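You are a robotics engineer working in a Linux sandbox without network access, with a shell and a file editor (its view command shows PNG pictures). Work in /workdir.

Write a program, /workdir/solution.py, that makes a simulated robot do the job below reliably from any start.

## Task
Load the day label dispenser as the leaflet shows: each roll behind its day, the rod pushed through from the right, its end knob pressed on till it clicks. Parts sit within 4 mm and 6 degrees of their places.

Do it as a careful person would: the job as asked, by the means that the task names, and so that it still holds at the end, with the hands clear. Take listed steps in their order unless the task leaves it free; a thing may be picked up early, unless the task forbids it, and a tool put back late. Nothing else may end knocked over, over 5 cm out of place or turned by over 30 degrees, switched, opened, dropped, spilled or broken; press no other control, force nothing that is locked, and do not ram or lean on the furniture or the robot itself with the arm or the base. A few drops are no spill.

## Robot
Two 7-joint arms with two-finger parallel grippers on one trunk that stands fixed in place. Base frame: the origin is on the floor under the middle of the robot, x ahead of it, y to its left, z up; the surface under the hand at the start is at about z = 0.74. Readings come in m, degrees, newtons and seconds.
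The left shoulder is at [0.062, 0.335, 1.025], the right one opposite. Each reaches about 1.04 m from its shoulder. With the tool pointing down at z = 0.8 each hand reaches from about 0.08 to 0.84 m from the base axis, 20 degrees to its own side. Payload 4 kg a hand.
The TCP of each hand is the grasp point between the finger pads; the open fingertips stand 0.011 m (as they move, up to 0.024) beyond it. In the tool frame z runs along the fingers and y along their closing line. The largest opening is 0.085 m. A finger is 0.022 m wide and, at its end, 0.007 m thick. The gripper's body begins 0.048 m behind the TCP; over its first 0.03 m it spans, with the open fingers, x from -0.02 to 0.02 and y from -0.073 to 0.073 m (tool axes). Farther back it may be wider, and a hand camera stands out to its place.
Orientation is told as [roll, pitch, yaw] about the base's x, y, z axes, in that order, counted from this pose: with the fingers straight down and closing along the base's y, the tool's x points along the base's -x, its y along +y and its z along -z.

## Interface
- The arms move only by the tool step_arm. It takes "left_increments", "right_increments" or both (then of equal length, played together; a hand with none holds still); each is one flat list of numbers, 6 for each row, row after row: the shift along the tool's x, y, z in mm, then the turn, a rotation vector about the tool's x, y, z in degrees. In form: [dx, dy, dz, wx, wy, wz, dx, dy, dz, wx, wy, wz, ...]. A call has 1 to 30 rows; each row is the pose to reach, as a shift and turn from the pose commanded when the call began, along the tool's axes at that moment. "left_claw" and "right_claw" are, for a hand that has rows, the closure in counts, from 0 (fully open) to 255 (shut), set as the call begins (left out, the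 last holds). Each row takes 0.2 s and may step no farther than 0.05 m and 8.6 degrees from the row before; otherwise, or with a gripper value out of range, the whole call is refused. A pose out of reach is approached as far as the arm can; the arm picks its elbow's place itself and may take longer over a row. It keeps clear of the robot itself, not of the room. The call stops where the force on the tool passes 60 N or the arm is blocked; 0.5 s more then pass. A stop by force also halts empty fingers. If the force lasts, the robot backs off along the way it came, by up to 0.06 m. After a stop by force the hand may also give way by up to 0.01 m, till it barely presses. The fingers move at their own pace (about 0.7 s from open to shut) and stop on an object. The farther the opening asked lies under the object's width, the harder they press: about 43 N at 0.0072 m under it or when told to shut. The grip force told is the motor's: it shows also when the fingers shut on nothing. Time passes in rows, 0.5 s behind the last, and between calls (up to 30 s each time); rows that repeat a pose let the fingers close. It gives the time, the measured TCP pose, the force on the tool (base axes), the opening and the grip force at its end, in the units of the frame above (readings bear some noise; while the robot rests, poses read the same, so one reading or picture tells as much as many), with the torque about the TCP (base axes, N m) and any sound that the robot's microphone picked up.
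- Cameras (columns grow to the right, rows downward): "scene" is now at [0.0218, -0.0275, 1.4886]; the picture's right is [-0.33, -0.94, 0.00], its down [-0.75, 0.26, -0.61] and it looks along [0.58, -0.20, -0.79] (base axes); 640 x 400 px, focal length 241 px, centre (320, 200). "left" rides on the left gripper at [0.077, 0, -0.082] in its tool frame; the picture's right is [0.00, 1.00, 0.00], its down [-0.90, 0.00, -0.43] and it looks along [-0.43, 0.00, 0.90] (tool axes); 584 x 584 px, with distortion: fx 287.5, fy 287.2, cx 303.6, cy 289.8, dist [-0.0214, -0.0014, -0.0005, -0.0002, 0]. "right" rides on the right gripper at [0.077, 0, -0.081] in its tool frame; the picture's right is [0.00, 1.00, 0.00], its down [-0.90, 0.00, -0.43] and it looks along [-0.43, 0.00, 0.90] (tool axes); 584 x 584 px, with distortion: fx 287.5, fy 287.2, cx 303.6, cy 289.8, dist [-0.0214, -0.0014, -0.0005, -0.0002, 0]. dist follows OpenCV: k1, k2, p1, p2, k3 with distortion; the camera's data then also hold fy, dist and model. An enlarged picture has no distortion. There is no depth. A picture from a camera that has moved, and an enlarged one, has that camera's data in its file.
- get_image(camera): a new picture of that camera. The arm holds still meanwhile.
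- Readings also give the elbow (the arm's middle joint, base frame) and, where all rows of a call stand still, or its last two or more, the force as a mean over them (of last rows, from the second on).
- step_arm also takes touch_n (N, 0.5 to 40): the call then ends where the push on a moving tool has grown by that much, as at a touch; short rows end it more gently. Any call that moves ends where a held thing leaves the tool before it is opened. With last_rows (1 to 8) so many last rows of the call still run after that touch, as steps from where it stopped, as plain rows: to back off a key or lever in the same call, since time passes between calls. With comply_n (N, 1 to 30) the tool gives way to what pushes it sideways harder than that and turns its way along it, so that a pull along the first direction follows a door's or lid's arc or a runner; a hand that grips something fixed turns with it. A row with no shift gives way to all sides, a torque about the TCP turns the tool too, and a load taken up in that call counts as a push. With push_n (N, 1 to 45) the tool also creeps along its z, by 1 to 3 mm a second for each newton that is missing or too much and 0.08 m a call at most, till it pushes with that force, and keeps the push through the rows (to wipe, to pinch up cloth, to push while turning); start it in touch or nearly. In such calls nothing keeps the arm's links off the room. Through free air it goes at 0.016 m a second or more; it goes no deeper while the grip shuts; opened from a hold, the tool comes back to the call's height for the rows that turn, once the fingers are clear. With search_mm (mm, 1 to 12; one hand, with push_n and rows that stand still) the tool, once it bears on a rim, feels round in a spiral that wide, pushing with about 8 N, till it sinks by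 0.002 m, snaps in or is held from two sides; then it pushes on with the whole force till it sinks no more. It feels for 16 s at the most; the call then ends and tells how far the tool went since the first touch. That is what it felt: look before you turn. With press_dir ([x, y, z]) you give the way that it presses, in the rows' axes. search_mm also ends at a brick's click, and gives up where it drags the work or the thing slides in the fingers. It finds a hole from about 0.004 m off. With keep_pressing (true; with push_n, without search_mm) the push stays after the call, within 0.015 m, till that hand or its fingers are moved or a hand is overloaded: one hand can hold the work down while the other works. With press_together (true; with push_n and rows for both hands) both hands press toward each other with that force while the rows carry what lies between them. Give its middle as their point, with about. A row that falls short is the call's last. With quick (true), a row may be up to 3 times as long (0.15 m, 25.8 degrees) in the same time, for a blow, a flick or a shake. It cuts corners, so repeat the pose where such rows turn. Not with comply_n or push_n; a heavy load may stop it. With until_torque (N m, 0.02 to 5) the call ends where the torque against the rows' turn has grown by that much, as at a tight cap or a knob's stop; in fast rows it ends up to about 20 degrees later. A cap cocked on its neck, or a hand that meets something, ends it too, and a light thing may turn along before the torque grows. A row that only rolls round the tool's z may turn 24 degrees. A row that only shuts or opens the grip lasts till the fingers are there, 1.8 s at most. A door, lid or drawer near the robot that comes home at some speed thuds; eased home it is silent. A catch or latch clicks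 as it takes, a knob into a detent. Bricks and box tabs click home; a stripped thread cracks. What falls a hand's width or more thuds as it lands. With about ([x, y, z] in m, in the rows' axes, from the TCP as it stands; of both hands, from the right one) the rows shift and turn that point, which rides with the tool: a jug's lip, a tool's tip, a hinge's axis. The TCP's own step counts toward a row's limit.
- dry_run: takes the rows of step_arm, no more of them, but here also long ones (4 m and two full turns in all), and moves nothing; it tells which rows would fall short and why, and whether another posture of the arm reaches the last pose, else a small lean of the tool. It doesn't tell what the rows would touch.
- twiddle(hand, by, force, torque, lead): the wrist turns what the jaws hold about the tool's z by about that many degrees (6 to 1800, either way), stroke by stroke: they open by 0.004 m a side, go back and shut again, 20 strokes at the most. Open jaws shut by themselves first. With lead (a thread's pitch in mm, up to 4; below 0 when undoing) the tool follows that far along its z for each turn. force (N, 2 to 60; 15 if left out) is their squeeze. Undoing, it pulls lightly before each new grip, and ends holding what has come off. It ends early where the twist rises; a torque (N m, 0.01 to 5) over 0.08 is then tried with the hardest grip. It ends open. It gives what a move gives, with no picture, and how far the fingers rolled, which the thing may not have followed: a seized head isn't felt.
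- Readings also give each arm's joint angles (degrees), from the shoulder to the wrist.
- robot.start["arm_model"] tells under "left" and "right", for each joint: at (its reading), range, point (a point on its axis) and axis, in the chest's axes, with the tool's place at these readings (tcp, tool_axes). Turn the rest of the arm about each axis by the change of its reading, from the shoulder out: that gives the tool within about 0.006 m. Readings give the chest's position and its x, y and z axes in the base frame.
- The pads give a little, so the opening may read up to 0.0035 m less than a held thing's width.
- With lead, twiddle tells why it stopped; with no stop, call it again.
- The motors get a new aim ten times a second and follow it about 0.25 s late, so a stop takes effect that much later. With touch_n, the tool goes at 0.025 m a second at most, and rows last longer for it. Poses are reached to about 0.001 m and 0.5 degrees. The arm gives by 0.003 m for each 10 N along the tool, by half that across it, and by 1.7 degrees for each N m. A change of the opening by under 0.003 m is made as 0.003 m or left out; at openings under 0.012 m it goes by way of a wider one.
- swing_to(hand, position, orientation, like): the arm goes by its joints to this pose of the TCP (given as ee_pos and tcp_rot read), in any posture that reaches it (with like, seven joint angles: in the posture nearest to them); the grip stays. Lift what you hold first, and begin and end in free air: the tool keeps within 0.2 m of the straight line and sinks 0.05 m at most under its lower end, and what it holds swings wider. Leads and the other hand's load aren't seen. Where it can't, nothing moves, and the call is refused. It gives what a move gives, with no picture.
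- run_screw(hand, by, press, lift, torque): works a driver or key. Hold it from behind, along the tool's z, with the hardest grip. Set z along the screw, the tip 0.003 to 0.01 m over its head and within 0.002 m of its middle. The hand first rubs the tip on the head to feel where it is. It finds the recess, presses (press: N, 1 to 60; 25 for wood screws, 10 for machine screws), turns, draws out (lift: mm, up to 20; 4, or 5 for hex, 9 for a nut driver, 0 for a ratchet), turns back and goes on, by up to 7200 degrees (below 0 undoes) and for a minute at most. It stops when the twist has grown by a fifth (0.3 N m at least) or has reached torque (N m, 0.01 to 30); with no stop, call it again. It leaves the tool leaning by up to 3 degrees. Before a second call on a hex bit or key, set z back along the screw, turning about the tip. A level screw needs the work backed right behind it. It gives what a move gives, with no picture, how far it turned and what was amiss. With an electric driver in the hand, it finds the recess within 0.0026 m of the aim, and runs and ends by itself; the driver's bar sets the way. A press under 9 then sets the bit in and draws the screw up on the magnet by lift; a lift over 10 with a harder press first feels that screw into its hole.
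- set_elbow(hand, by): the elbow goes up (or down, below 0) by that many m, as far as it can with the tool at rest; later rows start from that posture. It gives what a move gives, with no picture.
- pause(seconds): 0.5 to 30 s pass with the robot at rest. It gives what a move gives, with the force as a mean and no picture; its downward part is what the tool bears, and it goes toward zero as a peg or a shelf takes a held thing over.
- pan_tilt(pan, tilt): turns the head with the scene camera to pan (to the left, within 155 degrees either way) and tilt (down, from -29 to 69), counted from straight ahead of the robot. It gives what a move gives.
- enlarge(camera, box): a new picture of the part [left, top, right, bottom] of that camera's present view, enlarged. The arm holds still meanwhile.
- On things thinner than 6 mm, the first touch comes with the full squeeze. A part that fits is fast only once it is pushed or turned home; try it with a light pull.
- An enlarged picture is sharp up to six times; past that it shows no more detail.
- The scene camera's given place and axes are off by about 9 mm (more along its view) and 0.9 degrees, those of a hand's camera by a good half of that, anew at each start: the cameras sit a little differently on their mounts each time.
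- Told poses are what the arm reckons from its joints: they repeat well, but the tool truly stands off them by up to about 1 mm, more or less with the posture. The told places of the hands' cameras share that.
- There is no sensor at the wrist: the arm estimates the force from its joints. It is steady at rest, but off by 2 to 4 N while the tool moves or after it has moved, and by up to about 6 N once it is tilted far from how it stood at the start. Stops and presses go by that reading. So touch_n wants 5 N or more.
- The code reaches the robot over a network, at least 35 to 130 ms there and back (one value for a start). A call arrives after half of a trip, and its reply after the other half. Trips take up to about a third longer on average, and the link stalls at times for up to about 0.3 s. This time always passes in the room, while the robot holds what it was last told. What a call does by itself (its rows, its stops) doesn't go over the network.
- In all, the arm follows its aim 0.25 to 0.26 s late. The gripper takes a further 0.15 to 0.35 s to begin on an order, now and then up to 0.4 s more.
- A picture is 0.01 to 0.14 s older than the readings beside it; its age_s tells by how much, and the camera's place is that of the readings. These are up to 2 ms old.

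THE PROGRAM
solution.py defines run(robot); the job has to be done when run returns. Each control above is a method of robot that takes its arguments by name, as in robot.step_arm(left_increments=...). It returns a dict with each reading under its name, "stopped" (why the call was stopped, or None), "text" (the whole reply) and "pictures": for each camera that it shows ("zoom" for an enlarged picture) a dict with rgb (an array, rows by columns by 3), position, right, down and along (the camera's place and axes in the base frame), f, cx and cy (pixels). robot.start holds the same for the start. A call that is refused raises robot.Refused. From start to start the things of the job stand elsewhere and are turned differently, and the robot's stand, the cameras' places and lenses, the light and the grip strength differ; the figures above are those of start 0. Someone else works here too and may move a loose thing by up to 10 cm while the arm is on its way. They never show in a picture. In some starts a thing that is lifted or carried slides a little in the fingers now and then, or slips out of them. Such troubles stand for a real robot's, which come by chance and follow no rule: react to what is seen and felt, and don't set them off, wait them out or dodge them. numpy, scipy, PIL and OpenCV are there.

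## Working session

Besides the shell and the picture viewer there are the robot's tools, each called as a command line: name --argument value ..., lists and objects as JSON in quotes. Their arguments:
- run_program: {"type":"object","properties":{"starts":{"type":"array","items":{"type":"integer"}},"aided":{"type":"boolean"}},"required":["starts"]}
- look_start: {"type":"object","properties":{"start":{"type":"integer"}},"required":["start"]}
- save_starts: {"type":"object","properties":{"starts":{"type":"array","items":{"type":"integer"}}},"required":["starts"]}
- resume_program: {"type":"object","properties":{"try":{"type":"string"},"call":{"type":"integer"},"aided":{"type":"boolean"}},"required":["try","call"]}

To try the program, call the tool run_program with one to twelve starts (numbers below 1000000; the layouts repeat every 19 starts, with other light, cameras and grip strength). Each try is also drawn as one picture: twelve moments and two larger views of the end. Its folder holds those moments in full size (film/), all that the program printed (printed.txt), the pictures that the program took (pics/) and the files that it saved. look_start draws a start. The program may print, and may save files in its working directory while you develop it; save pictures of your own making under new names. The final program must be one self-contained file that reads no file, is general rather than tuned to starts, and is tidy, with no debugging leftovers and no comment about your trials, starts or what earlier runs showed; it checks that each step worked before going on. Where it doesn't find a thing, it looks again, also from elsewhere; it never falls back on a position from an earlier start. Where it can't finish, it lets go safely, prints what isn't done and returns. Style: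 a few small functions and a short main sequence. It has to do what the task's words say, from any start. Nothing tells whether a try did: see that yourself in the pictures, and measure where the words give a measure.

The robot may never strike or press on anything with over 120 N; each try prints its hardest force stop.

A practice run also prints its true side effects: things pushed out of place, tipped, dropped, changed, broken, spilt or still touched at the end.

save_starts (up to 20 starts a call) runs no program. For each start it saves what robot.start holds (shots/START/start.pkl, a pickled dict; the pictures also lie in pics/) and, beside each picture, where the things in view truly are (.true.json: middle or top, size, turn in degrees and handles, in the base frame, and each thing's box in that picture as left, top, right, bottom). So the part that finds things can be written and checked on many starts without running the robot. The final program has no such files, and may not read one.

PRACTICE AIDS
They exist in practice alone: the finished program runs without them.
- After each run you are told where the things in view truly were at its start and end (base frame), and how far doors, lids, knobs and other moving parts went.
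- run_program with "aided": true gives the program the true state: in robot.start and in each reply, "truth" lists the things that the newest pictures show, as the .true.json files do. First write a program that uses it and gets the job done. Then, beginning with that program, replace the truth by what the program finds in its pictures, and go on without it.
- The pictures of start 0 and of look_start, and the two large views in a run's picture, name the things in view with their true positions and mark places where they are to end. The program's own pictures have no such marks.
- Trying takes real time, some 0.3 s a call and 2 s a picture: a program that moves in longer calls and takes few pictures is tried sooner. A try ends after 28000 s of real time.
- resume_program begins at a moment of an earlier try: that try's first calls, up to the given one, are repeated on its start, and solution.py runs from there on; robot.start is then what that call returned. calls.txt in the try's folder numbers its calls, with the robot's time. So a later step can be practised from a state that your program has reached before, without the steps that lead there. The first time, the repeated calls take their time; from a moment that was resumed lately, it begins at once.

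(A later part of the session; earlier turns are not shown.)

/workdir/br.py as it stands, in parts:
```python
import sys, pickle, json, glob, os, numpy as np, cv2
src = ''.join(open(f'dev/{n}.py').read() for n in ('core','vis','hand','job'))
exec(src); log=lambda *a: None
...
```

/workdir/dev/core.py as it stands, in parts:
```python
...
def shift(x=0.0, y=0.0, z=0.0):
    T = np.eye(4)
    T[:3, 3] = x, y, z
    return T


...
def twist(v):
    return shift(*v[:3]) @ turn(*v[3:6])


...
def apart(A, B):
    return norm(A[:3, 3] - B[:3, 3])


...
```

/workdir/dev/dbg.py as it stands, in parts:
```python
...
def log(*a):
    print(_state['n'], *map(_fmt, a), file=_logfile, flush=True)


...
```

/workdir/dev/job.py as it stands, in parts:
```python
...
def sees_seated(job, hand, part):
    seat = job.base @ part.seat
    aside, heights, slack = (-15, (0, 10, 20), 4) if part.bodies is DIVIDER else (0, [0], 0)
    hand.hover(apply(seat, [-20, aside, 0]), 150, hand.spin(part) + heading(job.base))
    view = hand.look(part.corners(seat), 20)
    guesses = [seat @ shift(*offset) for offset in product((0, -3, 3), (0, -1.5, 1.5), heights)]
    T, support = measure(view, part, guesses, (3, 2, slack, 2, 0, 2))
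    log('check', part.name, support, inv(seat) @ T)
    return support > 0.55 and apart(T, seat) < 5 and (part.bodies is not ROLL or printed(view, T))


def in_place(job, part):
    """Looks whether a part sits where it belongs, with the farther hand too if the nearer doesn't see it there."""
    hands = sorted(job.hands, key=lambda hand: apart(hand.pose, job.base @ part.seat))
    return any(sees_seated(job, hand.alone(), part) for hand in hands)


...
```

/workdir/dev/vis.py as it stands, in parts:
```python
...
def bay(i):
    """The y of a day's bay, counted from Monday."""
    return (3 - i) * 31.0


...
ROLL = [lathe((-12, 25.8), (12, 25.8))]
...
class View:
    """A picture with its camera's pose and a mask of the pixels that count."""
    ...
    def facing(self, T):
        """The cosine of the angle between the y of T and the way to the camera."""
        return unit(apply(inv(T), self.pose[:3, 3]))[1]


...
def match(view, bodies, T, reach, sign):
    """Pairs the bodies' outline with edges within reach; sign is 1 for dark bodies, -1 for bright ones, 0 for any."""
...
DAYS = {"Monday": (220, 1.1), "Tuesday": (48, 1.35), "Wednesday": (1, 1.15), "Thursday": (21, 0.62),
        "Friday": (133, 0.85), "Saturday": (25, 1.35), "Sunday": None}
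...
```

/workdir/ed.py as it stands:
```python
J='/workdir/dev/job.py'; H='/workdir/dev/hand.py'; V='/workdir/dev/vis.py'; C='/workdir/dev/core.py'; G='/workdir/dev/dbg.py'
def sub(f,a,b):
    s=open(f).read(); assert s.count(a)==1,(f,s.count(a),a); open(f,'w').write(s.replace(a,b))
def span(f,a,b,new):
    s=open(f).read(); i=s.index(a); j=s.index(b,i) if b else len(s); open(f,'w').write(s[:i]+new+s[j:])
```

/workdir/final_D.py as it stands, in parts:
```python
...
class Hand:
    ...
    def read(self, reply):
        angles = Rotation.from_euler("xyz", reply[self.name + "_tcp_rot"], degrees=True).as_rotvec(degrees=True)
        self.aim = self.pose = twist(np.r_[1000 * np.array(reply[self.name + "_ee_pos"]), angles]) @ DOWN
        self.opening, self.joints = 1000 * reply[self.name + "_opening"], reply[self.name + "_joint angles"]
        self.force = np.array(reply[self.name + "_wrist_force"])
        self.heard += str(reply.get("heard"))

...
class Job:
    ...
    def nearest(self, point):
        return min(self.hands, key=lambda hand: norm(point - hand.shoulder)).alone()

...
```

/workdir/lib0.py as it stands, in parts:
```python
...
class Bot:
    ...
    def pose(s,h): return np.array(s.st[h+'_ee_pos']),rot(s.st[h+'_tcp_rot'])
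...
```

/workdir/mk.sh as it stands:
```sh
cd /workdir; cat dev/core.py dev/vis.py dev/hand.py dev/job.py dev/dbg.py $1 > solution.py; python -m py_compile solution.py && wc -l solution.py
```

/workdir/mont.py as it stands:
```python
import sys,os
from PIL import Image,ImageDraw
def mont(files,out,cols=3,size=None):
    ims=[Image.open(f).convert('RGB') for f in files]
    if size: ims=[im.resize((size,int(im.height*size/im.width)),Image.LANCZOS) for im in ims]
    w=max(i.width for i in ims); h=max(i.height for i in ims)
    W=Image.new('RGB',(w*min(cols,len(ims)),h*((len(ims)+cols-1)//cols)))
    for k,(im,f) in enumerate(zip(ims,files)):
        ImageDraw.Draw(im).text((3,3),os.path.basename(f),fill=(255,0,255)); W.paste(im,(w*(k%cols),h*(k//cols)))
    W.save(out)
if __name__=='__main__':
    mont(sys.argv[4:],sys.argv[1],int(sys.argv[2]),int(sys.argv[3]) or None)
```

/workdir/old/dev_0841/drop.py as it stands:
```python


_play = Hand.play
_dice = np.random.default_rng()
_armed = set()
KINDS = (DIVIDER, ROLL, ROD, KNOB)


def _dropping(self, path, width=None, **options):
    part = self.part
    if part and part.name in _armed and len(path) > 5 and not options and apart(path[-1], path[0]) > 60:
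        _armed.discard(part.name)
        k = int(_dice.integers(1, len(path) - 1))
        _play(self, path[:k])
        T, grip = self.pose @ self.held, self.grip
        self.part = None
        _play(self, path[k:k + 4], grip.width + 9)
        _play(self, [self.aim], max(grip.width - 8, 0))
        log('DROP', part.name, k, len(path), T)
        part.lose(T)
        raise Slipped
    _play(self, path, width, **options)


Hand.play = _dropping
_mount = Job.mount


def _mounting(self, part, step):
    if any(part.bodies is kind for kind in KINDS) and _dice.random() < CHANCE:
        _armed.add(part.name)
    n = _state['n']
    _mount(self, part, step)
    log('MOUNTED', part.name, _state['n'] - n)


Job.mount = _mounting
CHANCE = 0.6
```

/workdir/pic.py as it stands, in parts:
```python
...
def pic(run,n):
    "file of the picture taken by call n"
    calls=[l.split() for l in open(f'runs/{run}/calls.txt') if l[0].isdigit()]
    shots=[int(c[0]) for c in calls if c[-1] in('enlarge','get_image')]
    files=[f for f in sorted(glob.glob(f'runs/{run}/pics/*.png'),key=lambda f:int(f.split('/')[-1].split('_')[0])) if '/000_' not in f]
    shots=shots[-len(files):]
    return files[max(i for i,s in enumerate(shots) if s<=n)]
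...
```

```bash
cd /workdir; ls runs | tail -80 | tr '\n' ' '; echo; grep -h -B1 -E "^[0-9]+ print" runs/0[5-7]*/log.txt | grep -v '^--' | paste - - | awk '{print $3, $5, $NF}' | sort | awk '{a[$1]=a[$1]" "$3} END{for(k in a) print k, a[k]}'
```

```text
053_start1016 053_start1017 053_start1018 053_start1019 053_start1020 053_start1021 053_start1022 053_start1023 053_start1024 053_start1025 054_start2000 054_start2001 054_start2002 054_start2003 054_start2004 054_start2005 054_start2006 054_start2007 054_start2008 054_start2009 054_start2010 054_start2011 055_start1012 055_start2001 055_start2011 056_start2001 057_start3002 057_start3003 057_start3004 057_start3005 057_start3006 057_start3007 057_start3008 057_start3009 057_start3010 058_start3011 058_start3012 058_start3013 058_start3014 058_start3015 058_start3016 058_start3017 058_start3018 058_start3019 058_start3020 059_start3012 060_start3012 061_start2011 062_start2011 063_start4009 063_start4010 063_start4011 063_start4012 063_start4013 063_start4014 063_start4015 063_start4016 063_start4017 063_start4018 064_start4013 065_start4013 066_start4013 067_start4013 068_start4013 069_start4019 069_start4020 069_start4021 069_start4022 069_start4023 069_start4024 069_start4025 069_start4026 069_start4027 069_start4033 070_start4011 070_start4014 070_start4016 070_start4018 070_start4019 070_start4023 
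Tuesday  0.27 1.15 1.25 0.09 1.15 0.10 1.12 0.95 0.08 1.13 1.02 0.12 1.12 1.03 1.06 1.12 1.08 1.09 1.04 1.07 1.17 1.01 1.14
Friday  1.7 1.48 0.10 0.16 1.5 0.10 1.5 1.5 1.6 1.6 1.5 1.5 0.11 1.43 1.5 1.6 0.11 0.13 0.08 1.6 1.45 1.6 1.6 1.47 1.6 1.6
Sunday  2.7 2.3 2.9 2.6 2.3 2.0 2.1 2.3 2.0 2.3 2.2 2.4 2.3 2.3 2.3 2.3 2.2 2.3 2.5
Thursday  1.41 0.15 1.33 1.6 1.6 0.09 1.8 1.7 1.6 1.41 1.5 1.6 1.7 0.13 1.5 1.43 1.43 1.45 1.5 1.42 1.5 1.34
Saturday  0.14 0.09 0.10 1.10 0.08 1.05 1.18 0.95 1.16 1.28 1.10 1.14 0.10 1.17 0.96 1.03 1.10 1.10 1.11 1.15 1.00 1.02 1.11 1.15
Monday  0.74 0.67 1.6 1.7 1.50 1.6 1.5 1.6 0.08 1.6 1.6 1.49 1.5 1.49 1.50 0.10 1.6 1.5 1.5 1.6 1.7
Wednesday  1.38 1.45 1.34 1.24 0.12 0.12 1.23 0.08 1.42 1.24 1.46 1.35 1.37 1.38 1.31 1.36 1.45 1.36 1.37 1.38 1.32 1.37
```

```bash
cd /workdir; grep -n -E "Monday|print" runs/070_start4018/log.txt | head -30; ls runs/070_start4018/pics | sed -n '1,4p'; cat runs/070_start4018/pics/250_zoom.json; ls runs/070_start4018/*.pkl; sed -n 205,225p runs/070_start4018/calls.txt | cut -c1-160
```

```text
23:61 spot Monday roll 0.99 [401.0 267.2 773.3 0.00 0.00 -1.35]
96:200 choose Monday roll False [left 51 4.2] [401.0 267.2 773.3 0.00 0.00 -1.35]
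98:205 hover Monday roll left 51 4.2 1.00 [401.7 267.8 774.7 0.00 0.00 -1.41] [0.68 0.59 1.36 0.00 0.00 -0.07]
99:207 reach Monday roll [-0.50 -0.19 -0.30 -0.00 -0.10 -0.11]
101:212 DROP Monday roll 3 7 [439.6 268.5 867.7 0.10 0.10 -2.4]
102:214 check Monday roll 0.96 [-0.70 0.79 0.00 -0.72 -0.00 0.04]
103:214 print 0.10
104:217 check Monday roll 0.71 [-0.44 1.13 0.00 1.24 0.00 -1.19]
105:217 print 0.67
106:217 MOUNTED Monday roll 17
116:238 print 1.09
127:258 print 1.37
138:278 print 1.45
147:291 print 0.08
149:294 print 0.16
176:365 print 1.45
187:386 print 1.15
198:406 print 2.2
000_left.json
000_left.png
000_right.json
000_right.png
{"position": [0.5008, 0.2119, 0.9218], "right": [-0.9809, 0.1026, -0.1653], "down": [-0.0288, 0.7636, 0.6451], "along": [0.1924, 0.6376, -0.746], "f": 712.2, "cx": 490.2, "cy": 524.9, "age_s": 0.035}runs/070_start4018/state071.pkl
runs/070_start4018/state091.pkl
runs/070_start4018/state111.pkl
runs/070_start4018/state131.pkl
runs/070_start4018/state156.pkl
runs/070_start4018/state180.pkl
runs/070_start4018/state200.pkl
runs/070_start4018/state217.pkl
runs/070_start4018/state238.pkl
runs/070_start4018/state258.pkl
runs/070_start4018/state278.pkl
runs/070_start4018/state365.pkl
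runs/070_start4018/state386.pkl
runs/070_start4018/state406.pkl
runs/070_start4018/state441.pkl
runs/070_start4018/state477.pkl
205 333.1 s enlarge
206 334.4 s step_arm
207 336.4 s step_arm
208 338.3 s step_arm
209 339.4 s step_arm
210 340.6 s step_arm
211 342.0 s step_arm
212 343.1 s step_arm
213 344.5 s step_arm
214 344.6 s enlarge
215 347.9 s step_arm
216 354.2 s step_arm
217 354.3 s enlarge
218 361.1 s step_arm
219 364.3 s step_arm
220 364.4 s enlarge
221 370.2 s step_arm
222 370.3 s enlarge
223 371.6 s step_arm
224 373.6 s step_arm
225 375.5 s step_arm
```

```bash
cd /workdir; cat > ck.py <<'E'
import glob,re
for f in sorted(glob.glob('runs/0[3-7]*/log.txt')):
    L=open(f).read().splitlines()
    ev=[]
    for i,l in enumerate(L):
        m=re.match(r'(\d+) check (divider \d|\w+ roll|rod|knob) ([\d.]+) \[(.*)\]',l)
        if m:
            p=re.match(r'\d+ print ([\d.]+)',L[i+1]) if i+1<len(L) else None
            v=list(map(float,m[4].split()))
            ok=float(m[3])>0.55 and sum(x*x for x in v[:3])**.5<5 and (not 'roll' in m[2] or (p and float(p[1])>0.5))
            ev.append((int(m[1]),m[2],float(m[3]),p and float(p[1]),bool(ok),v[:3]))
    for a,b in zip(ev,ev[1:]):
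        if a[1]==b[1] and b[0]-a[0]<=6 and not a[4] and b[4]: print(f[5:-8],a,b)
    for a in ev:
        if a[3] and 0.2<a[3]<0.93: print('   mid',f[5:-8],a)
E
python ck.py
```

```text
   mid 051_start201 (268, 'Monday roll', 0.6, 0.74, True, [-2.6, -3.0, 0.0])
   mid 051_start201 (331, 'Tuesday roll', 0.6, 0.27, False, [-2.5, 0.71, 0.0])
070_start4018 (214, 'Monday roll', 0.96, 0.1, False, [-0.7, 0.79, 0.0]) (217, 'Monday roll', 0.71, 0.67, True, [-0.44, 1.13, 0.0])
   mid 070_start4018 (217, 'Monday roll', 0.71, 0.67, True, [-0.44, 1.13, 0.0])
```

```bash
cd /workdir; sed -i 's/<=6/<=12/; s/0\[3-7\]/0[0-7]/' ck.py; python ck.py; grep -n -E "Monday|print|Tuesday" runs/051_start201/log.txt | head -40; grep -h -E "^[0-9]+ check" runs/0[4-7]*/log.txt | awk '{k=$3; s=($3=="rod"||$3=="knob")?$4:$5; if ($4=="roll") k="roll"; a[k]=a[k]" "s} END{for(k in a) print k, a[k]}' | python -c "
import sys,numpy as np
for l in sys.stdin:
    k,*v=l.split(); v=np.sort(np.array(v,float)); print(k,len(v),np.histogram(v,np.arange(0,1.11,.1))[0])"
```

```text
   mid 051_start201 (268, 'Monday roll', 0.6, 0.74, True, [-2.6, -3.0, 0.0])
   mid 051_start201 (331, 'Tuesday roll', 0.6, 0.27, False, [-2.5, 0.71, 0.0])
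070_start4018 (214, 'Monday roll', 0.96, 0.1, False, [-0.7, 0.79, 0.0]) (217, 'Monday roll', 0.71, 0.67, True, [-0.44, 1.13, 0.0])
   mid 070_start4018 (217, 'Monday roll', 0.71, 0.67, True, [-0.44, 1.13, 0.0])
22:59 spot Monday roll 0.97 [427.4 215.0 772.7 0.00 0.00 -1.03]
23:60 spot Tuesday roll 0.89 [424.5 47.0 773.2 0.00 0.00 -1.14]
112:217 choose Monday roll False [left 51 4.6] [427.4 215.0 772.7 0.00 0.00 -1.03]
114:222 hover Monday roll left 51 4.6 1.00 [427.9 215.5 774.3 0.00 0.00 -1.04] [0.55 0.53 1.6 0.00 0.00 -0.01]
115:224 reach Monday roll [0.32 -0.25 0.16 0.10 -0.00 -0.24]
117:229 DROP Monday roll 6 8 [580.3 260.4 868.3 0.21 0.09 -8.4]
118:231 check Monday roll 0.91 [-0.75 1.16 0.00 -3.0 -0.00 0.10]
119:231 print 0.08
120:234 spot Monday roll 1.00 [625.0 349.4 754.9 63.3 78.3 78.3]
121:238 study Monday roll 0.96 [625.3 350.0 751.8 65.5 75.0 74.9]
122:238 choose Monday roll True [left 51 106.3] [625.3 350.0 751.8 65.5 75.0 74.9]
123:241 reach Monday roll [-0.16 0.11 0.79 0.00 0.00 -0.06]
125:245 held Monday roll 0.99 50.7 [0.99 0.68 0.51 0.26 0.10 -0.45]
127:250 reach Monday roll [-0.14 0.24 0.58 -0.04 0.15 -0.26]
131:259 held Monday roll 1.00 52.0 [-0.39 0.34 -2.1 -0.17 0.03 -0.15]
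133:268 check Monday roll 0.60 [-2.6 -3.0 0.00 -5.3 0.00 -1.34]
134:268 print 0.74
135:268 MOUNTED Monday roll 51
136:268 choose Tuesday roll False [left 51 5.2] [424.5 47.0 773.2 0.00 0.00 -1.14]
138:273 hover Tuesday roll left 51 5.2 1.00 [423.9 46.0 774.4 0.00 0.00 179.0] [0.63 1.06 1.26 0.00 0.00 0.09]
139:275 reach Tuesday roll [-0.23 -0.01 0.26 0.00 0.10 -0.14]
141:280 DROP Tuesday roll 6 25 [466.8 88.1 867.6 -0.10 -0.17 -150.8]
142:282 check Tuesday roll 0.77 [4.2 1.9 0.00 -2.4 -0.00 1.9]
143:282 print 0.10
144:285 spot Tuesday roll 0.99 [490.6 184.5 753.1 72.6 63.8 63.8]
145:289 study Tuesday roll 0.95 [491.4 184.0 753.6 70.3 67.2 67.6]
146:289 choose Tuesday roll True [left 51 105.6] [491.4 184.0 753.6 70.3 67.2 67.6]
147:292 reach Tuesday roll [0.50 0.19 0.66 0.26 -0.04 -0.05]
149:296 held Tuesday roll 1.00 51.7 [-0.30 -1.21 0.04 0.07 0.26 0.52]
151:301 reach Tuesday roll [-0.54 0.22 0.44 -0.03 -0.16 0.08]
155:310 held Tuesday roll 1.00 51.3 [-1.9 -3.2 1.6 0.52 0.00 0.09]
159:322 held Tuesday roll 1.00 51.3 [0.63 0.99 0.11 0.06 0.03 0.01]
161:331 check Tuesday roll 0.60 [-2.5 0.71 0.00 2.8 -0.00 2.1]
162:331 print 0.27
163:335 spot Tuesday roll 0.99 [610.3 242.2 771.2 -83.9 6.0 149.5]
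164:339 study Tuesday roll 0.72 [611.4 241.6 777.6 -94.7 6.0 144.4]
165:339 choose Tuesday roll True [left 51 111.4] [611.4 241.6 777.6 -94.7 6.0 144.4]
166:342 reach Tuesday roll [-0.58 -0.64 0.03 -0.07 -0.20 -0.31]
168:348 spot Tuesday roll 0.99 [609.4 241.2 765.8 170.0 -14.7 -57.1]
169:352 study Tuesday roll 0.62 [612.5 240.3 776.8 -166.3 10.6 56.3]
roll 278 [  0   0   0   0   0   3  14  40  82 130   9]
rod 7 [0 0 0 0 0 0 0 0 0 3 4]
divider 278 [ 28   0   2   1   1   0   1   2   7 171  65]
knob 31 [ 0  0  0  0  0  0  0  0  1  6 24]
```

```bash
cd /workdir; cat > pc.py <<'E'
import sys,glob,os,re
def pics(run):
    """call number -> picture file, for enlarge/get_image calls"""
    files=sorted(glob.glob(f'runs/{run}/pics/*.png'))
    return files
if __name__=='__main__':
    print(open(f'runs/{sys.argv[1]}/calls.txt').read().splitlines()[:5])
E
python pc.py 051_start201; ls runs/051_start201/pics/*.png | wc -l; cat pic.py; sed -n 161,200p runs/051_start201/log.txt; cat runs/051_start201/printed.txt | tail -5
```

```text
['1 1.1 s pause', '2 1.2 s get_image', '3 2.3 s pause', '4 2.4 s get_image', '5 19.3 s swing_to']
247
import sys,glob,re
def pic(run,n):
    "file of the picture taken by call n"
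    calls=[l.split() for l in open(f'runs/{run}/calls.txt') if l[0].isdigit()]
    shots=[int(c[0]) for c in calls if c[-1] in('enlarge','get_image')]
    files=[f for f in sorted(glob.glob(f'runs/{run}/pics/*.png'),key=lambda f:int(f.split('/')[-1].split('_')[0])) if '/000_' not in f]
    shots=shots[-len(files):]
    return files[max(i for i,s in enumerate(shots) if s<=n)]
if __name__=='__main__': print(*[pic(sys.argv[1],int(n)) for n in sys.argv[2:]])
331 check Tuesday roll 0.60 [-2.5 0.71 0.00 2.8 -0.00 2.1]
331 print 0.27
335 spot Tuesday roll 0.99 [610.3 242.2 771.2 -83.9 6.0 149.5]
339 study Tuesday roll 0.72 [611.4 241.6 777.6 -94.7 6.0 144.4]
339 choose Tuesday roll True [left 51 111.4] [611.4 241.6 777.6 -94.7 6.0 144.4]
342 reach Tuesday roll [-0.58 -0.64 0.03 -0.07 -0.20 -0.31]
343 grip 64.3
348 spot Tuesday roll 0.99 [609.4 241.2 765.8 170.0 -14.7 -57.1]
352 study Tuesday roll 0.62 [612.5 240.3 776.8 -166.3 10.6 56.3]
356 spot Tuesday roll 0.47 [618.0 249.1 798.0 -46.7 70.4 71.7]
357 spot Tuesday roll 0.74 [418.9 165.9 761.7 -129.3 6.3 -122.4]
361 spot Tuesday roll 0.74 [607.2 222.2 764.2 -23.5 -24.4 -4.0]
365 study Tuesday roll 0.79 [612.9 236.5 778.1 -6.6 -26.3 -6.5]
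365 choose Tuesday roll True [left 51 119.2] [612.9 236.5 778.1 -6.6 -26.3 -6.5]
368 reach Tuesday roll [-0.06 -0.07 -31.5 0.12 0.15 -0.09]
372 spot Tuesday roll 0.98 [608.2 241.8 761.5 -2.7 4.0 -9.0]
376 study Tuesday roll 0.62 [612.9 240.9 777.8 0.40 1.22 -8.6]
380 spot Tuesday roll 0.51 [614.4 274.1 759.0 -53.8 -1.22 108.9]
381 spot Tuesday roll 0.77 [418.8 167.7 757.6 -108.5 -0.71 136.1]
385 spot Tuesday roll 0.66 [607.6 225.8 756.6 -38.7 -22.7 -170.3]
389 study Tuesday roll 0.64 [612.3 234.2 778.0 50.7 12.8 163.0]
392 spot Tuesday roll 0.79 [613.1 239.1 772.4 160.6 -20.5 -73.8]
396 study Tuesday roll 0.71 [612.8 240.3 777.4 -156.4 11.4 79.4]
396 choose Tuesday roll True [left 51 143.6] [612.8 240.3 777.4 -156.4 11.4 79.4]
399 reach Tuesday roll [0.82 0.19 0.90 0.10 0.08 0.00]
400 grip 64.9
405 spot Tuesday roll 0.98 [611.0 242.0 773.1 -3.3 -37.5 -9.0]
409 study Tuesday roll 0.63 [613.2 246.7 777.5 4.1 -52.3 -7.7]
413 spot Tuesday roll 0.43 [616.2 226.0 825.1 74.4 -62.1 52.5]
414 spot Tuesday roll 0.75 [415.3 172.5 751.0 -89.7 0.26 148.6]
418 spot Tuesday roll 0.65 [610.0 232.0 771.4 105.1 -45.1 -131.4]
422 study Tuesday roll 0.76 [611.6 233.6 776.8 -152.3 7.2 77.0]
422 choose Tuesday roll True [left 51 122.1] [611.6 233.6 776.8 -152.3 7.2 77.0]
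424 sight left 1.00 [601.7 180.3 740.1 0.00 0.00 -10.0]
427 reach Tuesday roll [0.21 -0.33 0.40 -0.11 -0.07 -0.09]
428 grip 64.9
433 spot Tuesday roll 1.00 [608.9 241.8 764.3 -7.9 -72.8 -6.2]
437 study Tuesday roll 0.60 [612.7 240.4 776.8 -2.2 -82.2 -10.0]
441 spot Tuesday roll 0.46 [619.1 224.5 826.3 7.0 20.7 -99.7]
442 spot Tuesday roll 0.74 [415.6 172.3 751.6 8.3 164.2 4.1]
Stopped: the Tuesday roll is nowhere to be seen. Not in place: Tuesday roll, rod, knob.
```

```bash
cd /workdir; python mont.py /tmp/a.png 2 560 $(python pic.py 051_start201 268 331) $(python pic.py 070_start4018 214 217)
```

```text
(no output)
```

View /tmp/a.png

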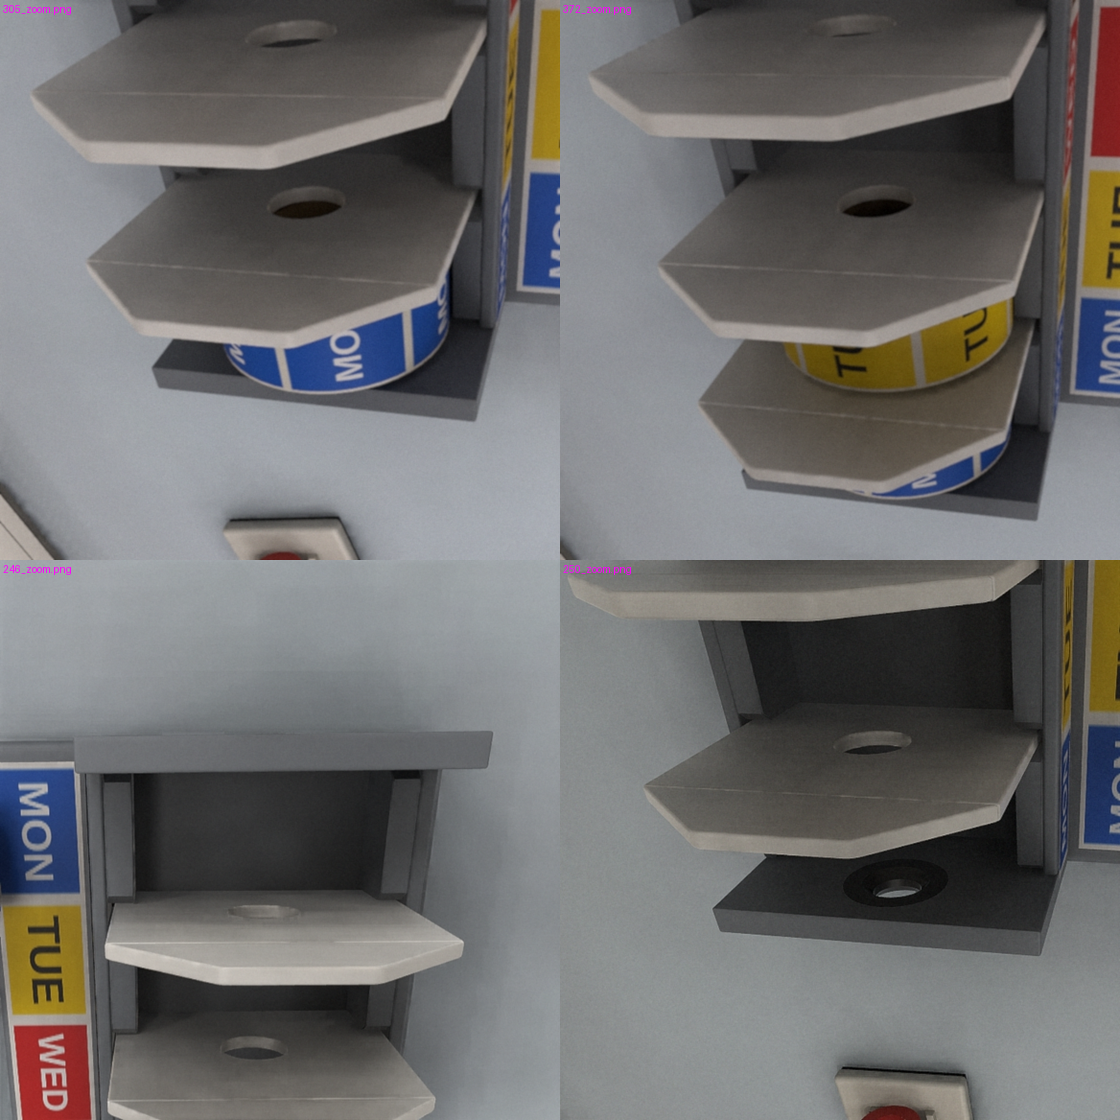

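```bash
cd /workdir; cat > ck2.py <<'E'
import glob,re,pickle,json,sys
src = ''.join(open(f'dev/{n}.py').read() for n in ('core','vis','hand','job'))
exec(src); log=lambda *a: None
from pic import pic
np.set_printoptions(precision=2, suppress=True)
def load(p):
    d = json.load(open(p[:-4]+'.json')); d = {a: np.array(b) if isinstance(b, list) else b for a,b in d.items()}
    d['rgb'] = cv2.imread(p)[...,::-1]
    return View(d)
rows=[]
for f in sorted(glob.glob('runs/0[4-7]*/log.txt')):
    run=f[5:-8]
    L=open(f).read().splitlines(); base=None; mounts={}
    for i,l in enumerate(L):
        m=re.match(r'(\d+) sight (\w+) ([\d.]+) \[(.*)\]',l)
        if m and float(m[3])>0.8: base=twist(np.array(m[4].split(),float))
        m=re.match(r'(\d+) check (\w+) roll ([\d.]+) \[(.*)\]',l)
        if m and base is not None:
            p=re.match(r'\d+ print ([\d.]+)',L[i+1]) if i+1<len(L) else None
            try: file=pic(run,int(m[1])); v=load(file)
            except Exception as e: continue
            seat=base@shift(0,bay(list(DAYS).index(m[2])),35.5)
            rows.append((abs(v.facing(seat)),run,m[1],m[2],float(m[3]),p and float(p[1]),seat[:2,3].round(),file))
rows.sort(key=lambda r:-r[0])
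for r in rows[:32]: print(round(r[0],2),*r[1:-1])
print(len(rows),np.histogram([r[0] for r in rows],np.arange(0,0.9,0.05))[0])
E
python ck2.py
```

```text
0.44 051_start201 268 Monday 0.6 0.74 [617. 270.]
0.4 051_start201 331 Tuesday 0.6 0.27 [612. 240.]
0.37 070_start4018 217 Monday 0.71 0.67 [552. 269.]
0.34 051_start210 757 Tuesday 0.73 1.25 [671. 158.]
0.31 070_start4014 280 Thursday 0.68 0.15 [600. 195.]
0.31 070_start4014 318 Thursday 0.73 1.33 [601. 194.]
0.28 042_start218 387 Wednesday 0.67 1.4 [548. 206.]
0.28 042_start217 534 Sunday 0.69 2.3 [ 718. -108.]
0.27 070_start4011 275 Tuesday 0.68 None [621. 156.]
0.27 051_start205 390 Thursday 0.67 1.41 [639. 130.]
0.26 070_start4011 313 Tuesday 0.7 1.15 [621. 156.]
0.26 042_start214 648 Friday 0.71 1.6 [596. 164.]
0.24 070_start4014 356 Saturday 0.61 0.14 [595. 133.]
0.23 051_start205 441 Friday 0.59 1.7 [635.  99.]
0.23 055_start2011 328 Sunday 0.64 2.7 [715.  39.]
0.22 070_start4023 322 Sunday 0.69 2.9 [688. -91.]
0.22 051_start202 347 Sunday 0.71 2.6 [748.  11.]
0.22 042_start212 262 Tuesday 0.68 0.98 [630.  87.]
0.22 051_start204 437 Sunday 0.68 2.3 [687. -91.]
0.22 043_start200 276 Monday 0.69 1.6 [611. 123.]
0.2 042_start217 410 Thursday 0.8 0.17 [722. -14.]
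0.2 055_start2011 308 Saturday 0.79 1.18 [702.  67.]
0.2 051_start202 327 Saturday 0.77 1.1 [745.  42.]
0.2 042_start217 436 Thursday 0.79 1.7 [722. -14.]
0.2 043_start214 574 Sunday 0.92 2.5 [592. 103.]
0.2 043_start208 354 Saturday 0.73 1.03 [611. -85.]
0.19 070_start4019 274 Tuesday 0.79 0.95 [614.  92.]
0.19 051_start202 307 Friday 0.63 1.48 [742.  73.]
0.19 042_start214 719 Sunday 0.78 2.2 [592. 102.]
0.19 043_start217 284 Thursday 0.71 1.6 [722. -13.]
0.19 070_start4023 280 Friday 0.87 1.6 [691. -29.]
0.19 042_start210 467 Saturday 0.71 1.24 [647.  32.]
278 [  0   0 214  44   8   6   3   1   2   0   0   0   0   0   0   0   0]
```

```bash
cd /workdir; cat >> ck2.py <<'E'
print('nearest-shoulder hand only')
out=[]
for r in rows:
    v=load(r[-1]); side=1 if v.pose[0,0]>0 else -1
    if side==np.sign(r[6][1]) and r[5] and r[5]>0.5: out.append((r[4],round(r[0],2),r[5],r[1],r[2],r[3],r[6]))
out.sort(key=lambda o:o[0])
for o in out[:12]: print(*o)
print(len(out), max(o[1] for o in out), min(o[2] for o in out))
E
python ck2.py | sed -n '/nearest/,$p'
```

```text
nearest-shoulder hand only
0.63 0.19 1.48 051_start202 307 Friday [742.  73.]
0.64 0.23 2.7 055_start2011 328 Sunday [715.  39.]
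0.71 0.22 2.6 051_start202 347 Sunday [748.  11.]
0.71 0.19 1.6 043_start217 284 Thursday [722. -13.]
0.74 0.13 1.6 051_start201 547 Thursday [601. 180.]
0.76 0.17 1.6 042_start217 456 Friday [721. -45.]
0.76 0.13 1.6 070_start4011 354 Thursday [617.  94.]
0.77 0.2 1.1 051_start202 327 Saturday [745.  42.]
0.77 0.17 1.6 043_start217 304 Friday [720. -44.]
0.77 0.13 1.36 042_start210 377 Wednesday [666. 122.]
0.78 0.15 1.12 051_start204 330 Tuesday [695.  64.]
0.78 0.13 1.38 070_start4011 334 Wednesday [619. 125.]
180 0.23 0.95
```

```bash
cd /workdir; python - <<'E'
from ed import *
sub(J,'''    """Looks whether a part sits where it belongs, with the farther hand too if the nearer doesn't see it there."""
    hands = sorted(job.hands, key=lambda hand: apart(hand.pose, job.base @ part.seat))
''','''    """Looks whether a part sits where it belongs, with both hands if need be; only the nearer arm sees into a bay."""
    seat = job.base @ part.seat
    if part.bodies is ROLL:
        return sees_seated(job, job.nearest(seat[:3, 3]), part)
    hands = sorted(job.hands, key=lambda hand: apart(hand.pose, seat))
''')
sub(J,"return support > 0.55 and apart(T, seat) < 5","return support > 0.5 and apart(T, seat) < 5")
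E
sh mk.sh dev/drop.py
```

```text
1764 solution.py
```

run_program --starts '[4018,4010,4013,4021,4026,4027]' --aided true

```text
start 4018: the program ran to its end; ended at 789 s after 469 calls; force stops 0; side effects: none; picture: runs/071_start4018/film.png
truly, at the start (base frame, m): label dispenser middle [0.536, 0.175, 0.768], turned -95.0 degrees; roll divider middle [0.525, 0.0, 0.786], turned -100.0 degrees; roll divider middle [0.518, -0.041, 0.786], turned -100.0 degrees; roll divider middle [0.511, -0.082, 0.786], turned -100.0 degrees; roll divider middle [0.504, -0.124, 0.786], turned -100.0 degrees; roll divider middle [0.496, -0.165, 0.786], turned -100.0 degrees; roll divider middle [0.489, -0.206, 0.786], turned -100.0 degrees; monday label roll middle [0.403, 0.267, 0.773], turned 0.0 degrees; tuesday label roll middle [0.399, 0.099, 0.773], turned 0.0 degrees; wednesday label roll middle [0.408, 0.435, 0.773], turned 0.0 degrees; thursday label roll middle [0.4, 0.155, 0.773], turned 0.0 degrees; friday label roll middle [0.407, 0.379, 0.773], turned 0.0 degrees; saturday label roll middle [0.402, 0.211, 0.773], turned 0.0 degrees; sunday label roll middle [0.405, 0.323, 0.773], turned 0.0 degrees; dispenser rod middle [0.669, -0.048, 0.767], turned 174.0 degrees; end knob middle [0.589, 0.398, 0.76], turned -2.0 degrees
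truly, at the end (base frame, m): label dispenser middle [0.536, 0.182, 0.768], turned -95.0 degrees; roll divider middle [0.551, 0.258, 0.788], turned -95.0 degrees; roll divider middle [0.539, 0.103, 0.788], turned -95.0 degrees; roll divider middle [0.55, 0.227, 0.788], turned -95.0 degrees; roll divider middle [0.546, 0.196, 0.788], turned -95.0 degrees; roll divider middle [0.544, 0.165, 0.788], turned -95.0 degrees; roll divider middle [0.542, 0.134, 0.788], turned -95.0 degrees; monday label roll middle [0.553, 0.273, 0.775], turned 173.0 degrees; tuesday label roll middle [0.55, 0.244, 0.775], turned 173.0 degrees; wednesday label roll middle [0.548, 0.212, 0.776], turned -4.0 degrees; thursday label roll middle [0.547, 0.182, 0.776], turned -5.0 degrees; friday label roll middle [0.543, 0.152, 0.775], turned 173.0 degrees; saturday label roll middle [0.54, 0.119, 0.776], turned -4.0 degrees; sunday label roll middle [0.539, 0.088, 0.776], turned 175.0 degrees; dispenser rod middle [0.545, 0.175, 0.777], turned 175.0 degrees; end knob middle [0.555, 0.308, 0.777], turned 175.0 degrees

start 4010: the program ran to its end; ended at 958 s after 564 calls; force stops 0; side effects: none; picture: runs/071_start4010/film.png
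truly, at the start (base frame, m): label dispenser middle [0.65, 0.094, 0.768], turned -101.0 degrees; roll divider middle [0.6, -0.152, 0.786], turned -98.0 degrees; roll divider middle [0.594, -0.194, 0.786], turned -98.0 degrees; roll divider middle [0.588, -0.235, 0.786], turned -98.0 degrees; roll divider middle [0.582, -0.277, 0.786], turned -98.0 degrees; roll divider middle [0.577, -0.318, 0.786], turned -98.0 degrees; roll divider middle [0.571, -0.36, 0.786], turned -98.0 degrees; monday label roll middle [0.513, 0.107, 0.773], turned -88.0 degrees; tuesday label roll middle [0.511, -0.061, 0.773], turned -88.0 degrees; wednesday label roll middle [0.515, 0.275, 0.773], turned -89.0 degrees; thursday label roll middle [0.512, -0.005, 0.773], turned -89.0 degrees; friday label roll middle [0.515, 0.219, 0.773], turned -88.0 degrees; saturday label roll middle [0.513, 0.051, 0.773], turned -88.0 degrees; sunday label roll middle [0.514, 0.163, 0.773], turned -89.0 degrees; dispenser rod middle [0.724, -0.182, 0.767], turned -157.0 degrees; end knob middle [0.728, 0.311, 0.76], turned -26.0 degrees
truly, at the end (base frame, m): label dispenser middle [0.65, 0.1, 0.768], turned -101.0 degrees; roll divider middle [0.674, 0.175, 0.788], turned -101.0 degrees; roll divider middle [0.668, 0.145, 0.788], turned -101.0 degrees; roll divider middle [0.663, 0.114, 0.788], turned -101.0 degrees; roll divider middle [0.645, 0.023, 0.788], turned -100.0 degrees; roll divider middle [0.656, 0.083, 0.788], turned -101.0 degrees; roll divider middle [0.65, 0.053, 0.788], turned -100.0 degrees; monday label roll middle [0.675, 0.19, 0.776], turned -11.0 degrees; tuesday label roll middle [0.669, 0.159, 0.776], turned -10.0 degrees; wednesday label roll middle [0.663, 0.129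, 0.776], turned 169.0 degrees; thursday label roll middle [0.662, 0.098, 0.776], turned -13.0 degrees; friday label roll middle [0.653, 0.069, 0.776], turned -12.0 degrees; saturday label roll middle [0.649, 0.038, 0.776], turned -11.0 degrees; sunday label roll middle [0.643, 0.006, 0.776], turned 169.0 degrees; dispenser rod middle [0.659, 0.093, 0.777], turned -11.0 degrees; end knob middle [0.684, 0.224, 0.777], turned -11.0 degrees

start 4013: the program ran to its end; ended at 1901 s after 1044 calls; force stops 0; side effects: none; picture: runs/071_start4013/film.png
truly, at the start (base frame, m): label dispenser middle [0.649, -0.075, 0.768], turned -95.0 degrees; roll divider middle [0.602, -0.265, 0.786], turned -71.0 degrees; roll divider middle [0.616, -0.305, 0.786], turned -71.0 degrees; roll divider middle [0.63, -0.344, 0.786], turned -71.0 degrees; roll divider middle [0.643, -0.384, 0.786], turned -71.0 degrees; roll divider middle [0.657, -0.424, 0.786], turned -71.0 degrees; roll divider middle [0.671, -0.463, 0.786], turned -71.0 degrees; monday label roll middle [0.49, 0.023, 0.773], turned -88.0 degrees; tuesday label roll middle [0.491, -0.145, 0.773], turned -88.0 degrees; wednesday label roll middle [0.489, 0.191, 0.773], turned -89.0 degrees; thursday label roll middle [0.49, -0.089, 0.773], turned -89.0 degrees; friday label roll middle [0.489, 0.135, 0.773], turned -88.0 degrees; saturday label roll middle [0.49, -0.033, 0.773], turned -88.0 degrees; sunday label roll middle [0.49, 0.079, 0.773], turned -89.0 degrees; dispenser rod middle [0.784, -0.349, 0.767], turned -170.0 degrees; end knob middle [0.617, 0.224, 0.76], turned -27.0 degrees
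truly, at the end (base frame, m): label dispenser middle [0.647, -0.069, 0.768], turned -94.0 degrees; roll divider middle [0.651, -0.147, 0.788], turned -94.0 degrees; roll divider middle [0.661, 0.008, 0.788], turned -94.0 degrees; roll divider middle [0.659, -0.022, 0.788], turned -94.0 degrees; roll divider middle [0.657, -0.054, 0.788], turned -94.0 degrees; roll divider middle [0.655, -0.085, 0.788], turned -94.0 degrees; roll divider middle [0.652, -0.116, 0.788], turned -94.0 degrees; monday label roll middle [0.661, 0.025, 0.776], turned 176.0 degrees; tuesday label roll middle [0.66, -0.006, 0.775], turned -4.0 degrees; wednesday label roll middle [0.658, -0.037, 0.776], turned 176.0 degrees; thursday label roll middle [0.654, -0.067, 0.775], turned 174.0 degrees; friday label roll middle [0.653, -0.099, 0.775], turned 174.0 degrees; saturday label roll middle [0.65, -0.13, 0.776], turned -3.0 degrees; sunday label roll middle [0.65, -0.162, 0.776], turned 176.0 degrees; dispenser rod middle [0.656, -0.076, 0.777], turned -4.0 degrees; end knob middle [0.664, 0.058, 0.777], turned 176.0 degrees

start 4021: the program ran to its end; ended at 784 s after 462 calls; force stops 0; side effects: none; picture: runs/071_start4021/film.png
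truly, at the start (base frame, m): label dispenser middle [0.73, 0.103, 0.768], turned -85.0 degrees; roll divider middle [0.629, -0.068, 0.786], turned -76.0 degrees; roll divider middle [0.639, -0.109, 0.786], turned -76.0 degrees; roll divider middle [0.649, -0.149, 0.786], turned -76.0 degrees; roll divider middle [0.659, -0.19, 0.786], turned -76.0 degrees; roll divider middle [0.669, -0.231, 0.786], turned -76.0 degrees; roll divider middle [0.679, -0.272, 0.786], turned -76.0 degrees; monday label roll middle [0.558, 0.227, 0.773], turned -88.0 degrees; tuesday label roll middle [0.562, 0.059, 0.773], turned -88.0 degrees; wednesday label roll middle [0.554, 0.395, 0.773], turned -89.0 degrees; thursday label roll middle [0.561, 0.115, 0.773], turned -89.0 degrees; friday label roll middle [0.556, 0.339, 0.773], turned -88.0 degrees; saturday label roll middle [0.559, 0.171, 0.773], turned -88.0 degrees; sunday label roll middle [0.557, 0.283, 0.773], turned -89.0 degrees; dispenser rod middle [0.856, -0.035, 0.767], turned -170.0 degrees; end knob middle [0.851, 0.27, 0.76], turned -26.0 degrees
truly, at the end (base frame, m): label dispenser middle [0.728, 0.109, 0.768], turned -84.0 degrees; roll divider middle [0.73, 0.188, 0.788], turned -84.0 degrees; roll divider middle [0.746, 0.034, 0.788], turned -84.0 degrees; roll divider middle [0.732, 0.156, 0.788], turned -84.0 degrees; roll divider middle [0.736, 0.126, 0.788], turned -84.0 degrees; roll divider middle [0.738, 0.095, 0.788], turned -84.0 degrees; roll divider middle [0.742, 0.064, 0.788], turned -84.0 degrees; monday label roll middle [0.727, 0.202, 0.776], turned -173.0 degrees; tuesday label roll middle [0.73, 0.171, 0.776], turned -176.0 degrees; wednesday label roll middle [0.733, 0.14, 0.776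], turned 6.0 degrees; thursday label roll middle [0.739, 0.109, 0.776], turned -174.0 degrees; friday label roll middle [0.739, 0.079, 0.776], turned 6.0 degrees; saturday label roll middle [0.746, 0.048, 0.776], turned 6.0 degrees; sunday label roll middle [0.75, 0.017, 0.776], turned -174.0 degrees; dispenser rod middle [0.738, 0.103, 0.777], turned 6.0 degrees; end knob middle [0.724, 0.237, 0.777], turned 6.0 degrees

start 4026: the program ran to its end; ended at 947 s after 545 calls; force stops 0; side effects: none; picture: runs/071_start4026/film.png
truly, at the start (base frame, m): label dispenser middle [0.5, 0.069, 0.768], turned -90.0 degrees; roll divider middle [0.4, -0.195, 0.786], turned -88.0 degrees; roll divider middle [0.401, -0.237, 0.786], turned -88.0 degrees; roll divider middle [0.403, -0.279, 0.786], turned -88.0 degrees; roll divider middle [0.404, -0.321, 0.786], turned -88.0 degrees; roll divider middle [0.405, -0.363, 0.786], turned -88.0 degrees; roll divider middle [0.407, -0.405, 0.786], turned -88.0 degrees; monday label roll middle [0.349, 0.198, 0.773], turned -88.0 degrees; tuesday label roll middle [0.358, 0.031, 0.773], turned -88.0 degrees; wednesday label roll middle [0.34, 0.366, 0.773], turned -89.0 degrees; thursday label roll middle [0.355, 0.087, 0.773], turned -89.0 degrees; friday label roll middle [0.343, 0.31, 0.773], turned -88.0 degrees; saturday label roll middle [0.352, 0.143, 0.773], turned -88.0 degrees; sunday label roll middle [0.346, 0.254, 0.773], turned -90.0 degrees; dispenser rod middle [0.516, -0.272, 0.767], turned -164.0 degrees; end knob middle [0.667, 0.21, 0.76], turned -34.0 degrees
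truly, at the end (base frame, m): label dispenser middle [0.5, 0.076, 0.768], turned -102.0 degrees; roll divider middle [0.526, 0.15, 0.788], turned -102.0 degrees; roll divider middle [0.518, 0.12, 0.788], turned -102.0 degrees; roll divider middle [0.512, 0.089, 0.788], turned -102.0 degrees; roll divider middle [0.505, 0.059, 0.788], turned -101.0 degrees; roll divider middle [0.5, 0.029, 0.788], turned -102.0 degrees; roll divider middle [0.493, -0.001, 0.788], turned -102.0 degrees; monday label roll middle [0.528, 0.165, 0.776], turned -12.0 degrees; tuesday label roll middle [0.521, 0.135, 0.776], turned 168.0 degrees; wednesday label roll middle [0.515, 0.105, 0.776], turned 168.0 degrees; thursday label roll middle [0.511, 0.075, 0.776], turned -11.0 degrees; friday label roll middle [0.504, 0.044, 0.776], turned 167.0 degrees; saturday label roll middle [0.498, 0.013, 0.776], turned 168.0 degrees; sunday label roll middle [0.492, -0.017, 0.776], turned 168.0 degrees; dispenser rod middle [0.508, 0.068, 0.777], turned 168.0 degrees; end knob middle [0.536, 0.2, 0.777], turned -12.0 degrees

start 4027: the program ran to its end; ended at 1007 s after 559 calls; force stops 0; side effects: none; picture: runs/071_start4027/film.png
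truly, at the start (base frame, m): label dispenser middle [0.615, -0.024, 0.768], turned 96.0 degrees; roll divider middle [0.537, -0.199, 0.786], turned -92.0 degrees; roll divider middle [0.535, -0.241, 0.786], turned -92.0 degrees; roll divider middle [0.534, -0.283, 0.786], turned -92.0 degrees; roll divider middle [0.532, -0.325, 0.786], turned -92.0 degrees; roll divider middle [0.531, -0.367, 0.786], turned -92.0 degrees; roll divider middle [0.529, -0.409, 0.786], turned -92.0 degrees; monday label roll middle [0.446, 0.147, 0.773], turned -86.0 degrees; tuesday label roll middle [0.461, -0.02, 0.773], turned -86.0 degrees; wednesday label roll middle [0.431, 0.315, 0.773], turned -86.0 degrees; thursday label roll middle [0.456, 0.036, 0.773], turned -86.0 degrees; friday label roll middle [0.436, 0.259, 0.773], turned -86.0 degrees; saturday label roll middle [0.451, 0.092, 0.773], turned -86.0 degrees; sunday label roll middle [0.441, 0.203, 0.773], turned -86.0 degrees; dispenser rod middle [0.757, -0.285, 0.767], turned 170.0 degrees; end knob middle [0.747, 0.258, 0.76], turned -30.0 degrees
truly, at the end (base frame, m): label dispenser middle [0.596, -0.02, 0.768], turned -84.0 degrees; roll divider middle [0.597, 0.058, 0.788], turned -84.0 degrees; roll divider middle [0.601, 0.027, 0.788], turned -84.0 degrees; roll divider middle [0.604, -0.004, 0.788], turned -84.0 degrees; roll divider middle [0.607, -0.035, 0.788], turned -84.0 degrees; roll divider middle [0.609, -0.066, 0.788], turned -84.0 degrees; roll divider middle [0.613, -0.096, 0.788], turned -84.0 degrees; monday label roll middle [0.597, 0.073, 0.776], turned -175.0 degrees; tuesday label roll middle [0.599, 0.042, 0.775], turned -177.0 degrees; wednesday label roll middle [0.603,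 0.013, 0.775], turned 6.0 degrees; thursday label roll middle [0.607, -0.019, 0.776], turned -176.0 degrees; friday label roll middle [0.609, -0.05, 0.776], turned -174.0 degrees; saturday label roll middle [0.614, -0.081, 0.776], turned -174.0 degrees; sunday label roll middle [0.616, -0.111, 0.776], turned -174.0 degrees; dispenser rod middle [0.606, -0.025, 0.777], turned -174.0 degrees; end knob middle [0.592, 0.108, 0.777], turned 6.0 degrees
```

```bash
cd /workdir; for r in runs/071_*; do echo == $r; grep -E "DROP|GAVEUP" $r/log.txt | cut -c1-90; grep MOUNTED $r/log.txt | awk '$NF>45' | tr '\n' ';'; echo; cat $r/printed.txt | tail -2; done
```

```text
== runs/071_start4010
203 DROP Monday roll 5 8 [612.3 153.8 867.1 -0.08 0.31 -6.8]
274 DROP Wednesday roll 9 9 [665.6 124.2 866.6 0.06 0.60 -11.0]
287 DROP Thursday roll 3 25 [521.4 1.6 867.4 0.15 0.01 -172.8]
346 GAVEUP Thursday roll 70 the Thursday roll is nowhere to be seen
243 MOUNTED Monday roll 52;431 MOUNTED Saturday roll 64;
== runs/071_start4013
227 DROP Tuesday roll 2 9 [490.4 -145.6 867.0 0.00 0.00 0.20]
339 DROP Saturday roll 6 28 [526.3 -57.0 868.2 -0.17 -0.10 152.0]
445 DROP knob 8 8 [668.4 84.5 777.8 -0.09 0.40 -4.3]
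899 GAVEUP knob 466 the knob can't be picked up
268 MOUNTED Tuesday roll 53;379 MOUNTED Saturday roll 51;1043 MOUNTED knob 144;
== runs/071_start4018
271 DROP Thursday roll 7 7 [544.6 175.8 867.2 0.12 0.40 -5.0]
381 DROP knob 6 6 [557.4 335.7 778.4 -0.12 -0.49 -4.5]
468 MOUNTED knob 99;
== runs/071_start4021
278 DROP Friday roll 7 12 [659.5 189.8 867.3 -0.47 -4.3 3.4]
350 DROP Sunday roll 5 12 [620.7 191.6 867.5 -0.22 -4.8 2.5]
318 MOUNTED Friday roll 51;461 MOUNTED knob 48;
== runs/071_start4026
95 DROP divider 1 14 14 [527.6 144.1 866.5 0.10 -0.01 -12.5]
234 DROP Tuesday roll 7 24 [417.5 66.3 867.9 0.21 -0.20 -139.0]
273 DROP Wednesday roll 5 12 [399.4 278.6 867.9 0.10 -0.00 -2.3]
312 DROP Thursday roll 3 25 [365.7 85.8 868.6 -0.27 -0.32 -169.4]
383 DROP Saturday roll 13 25 [443.1 57.8 867.6 0.07 -0.24 -95.6]
422 DROP Sunday roll 4 11 [382.6 185.4 867.6 -0.30 0.00 -0.73]
352 MOUNTED Thursday roll 51;474 MOUNTED Sunday roll 63;
== runs/071_start4027
211 DROP Monday roll 9 27 [512.7 111.8 867.7 -0.12 0.22 -123.4]
284 DROP Wednesday roll 4 12 [468.3 246.1 867.5 0.00 -0.10 5.0]
323 DROP Thursday roll 9 27 [531.0 6.4 867.2 -0.00 0.27 -124.9]
419 DROP Sunday roll 8 27 [505.9 83.2 868.1 0.29 -0.37 143.0]
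460 DROP rod 5 6 [667.2 -415.7 820.2 -0.20 0.08 5.3]
251 MOUNTED Monday roll 52;364 MOUNTED Thursday roll 52;518 MOUNTED rod 69;
```

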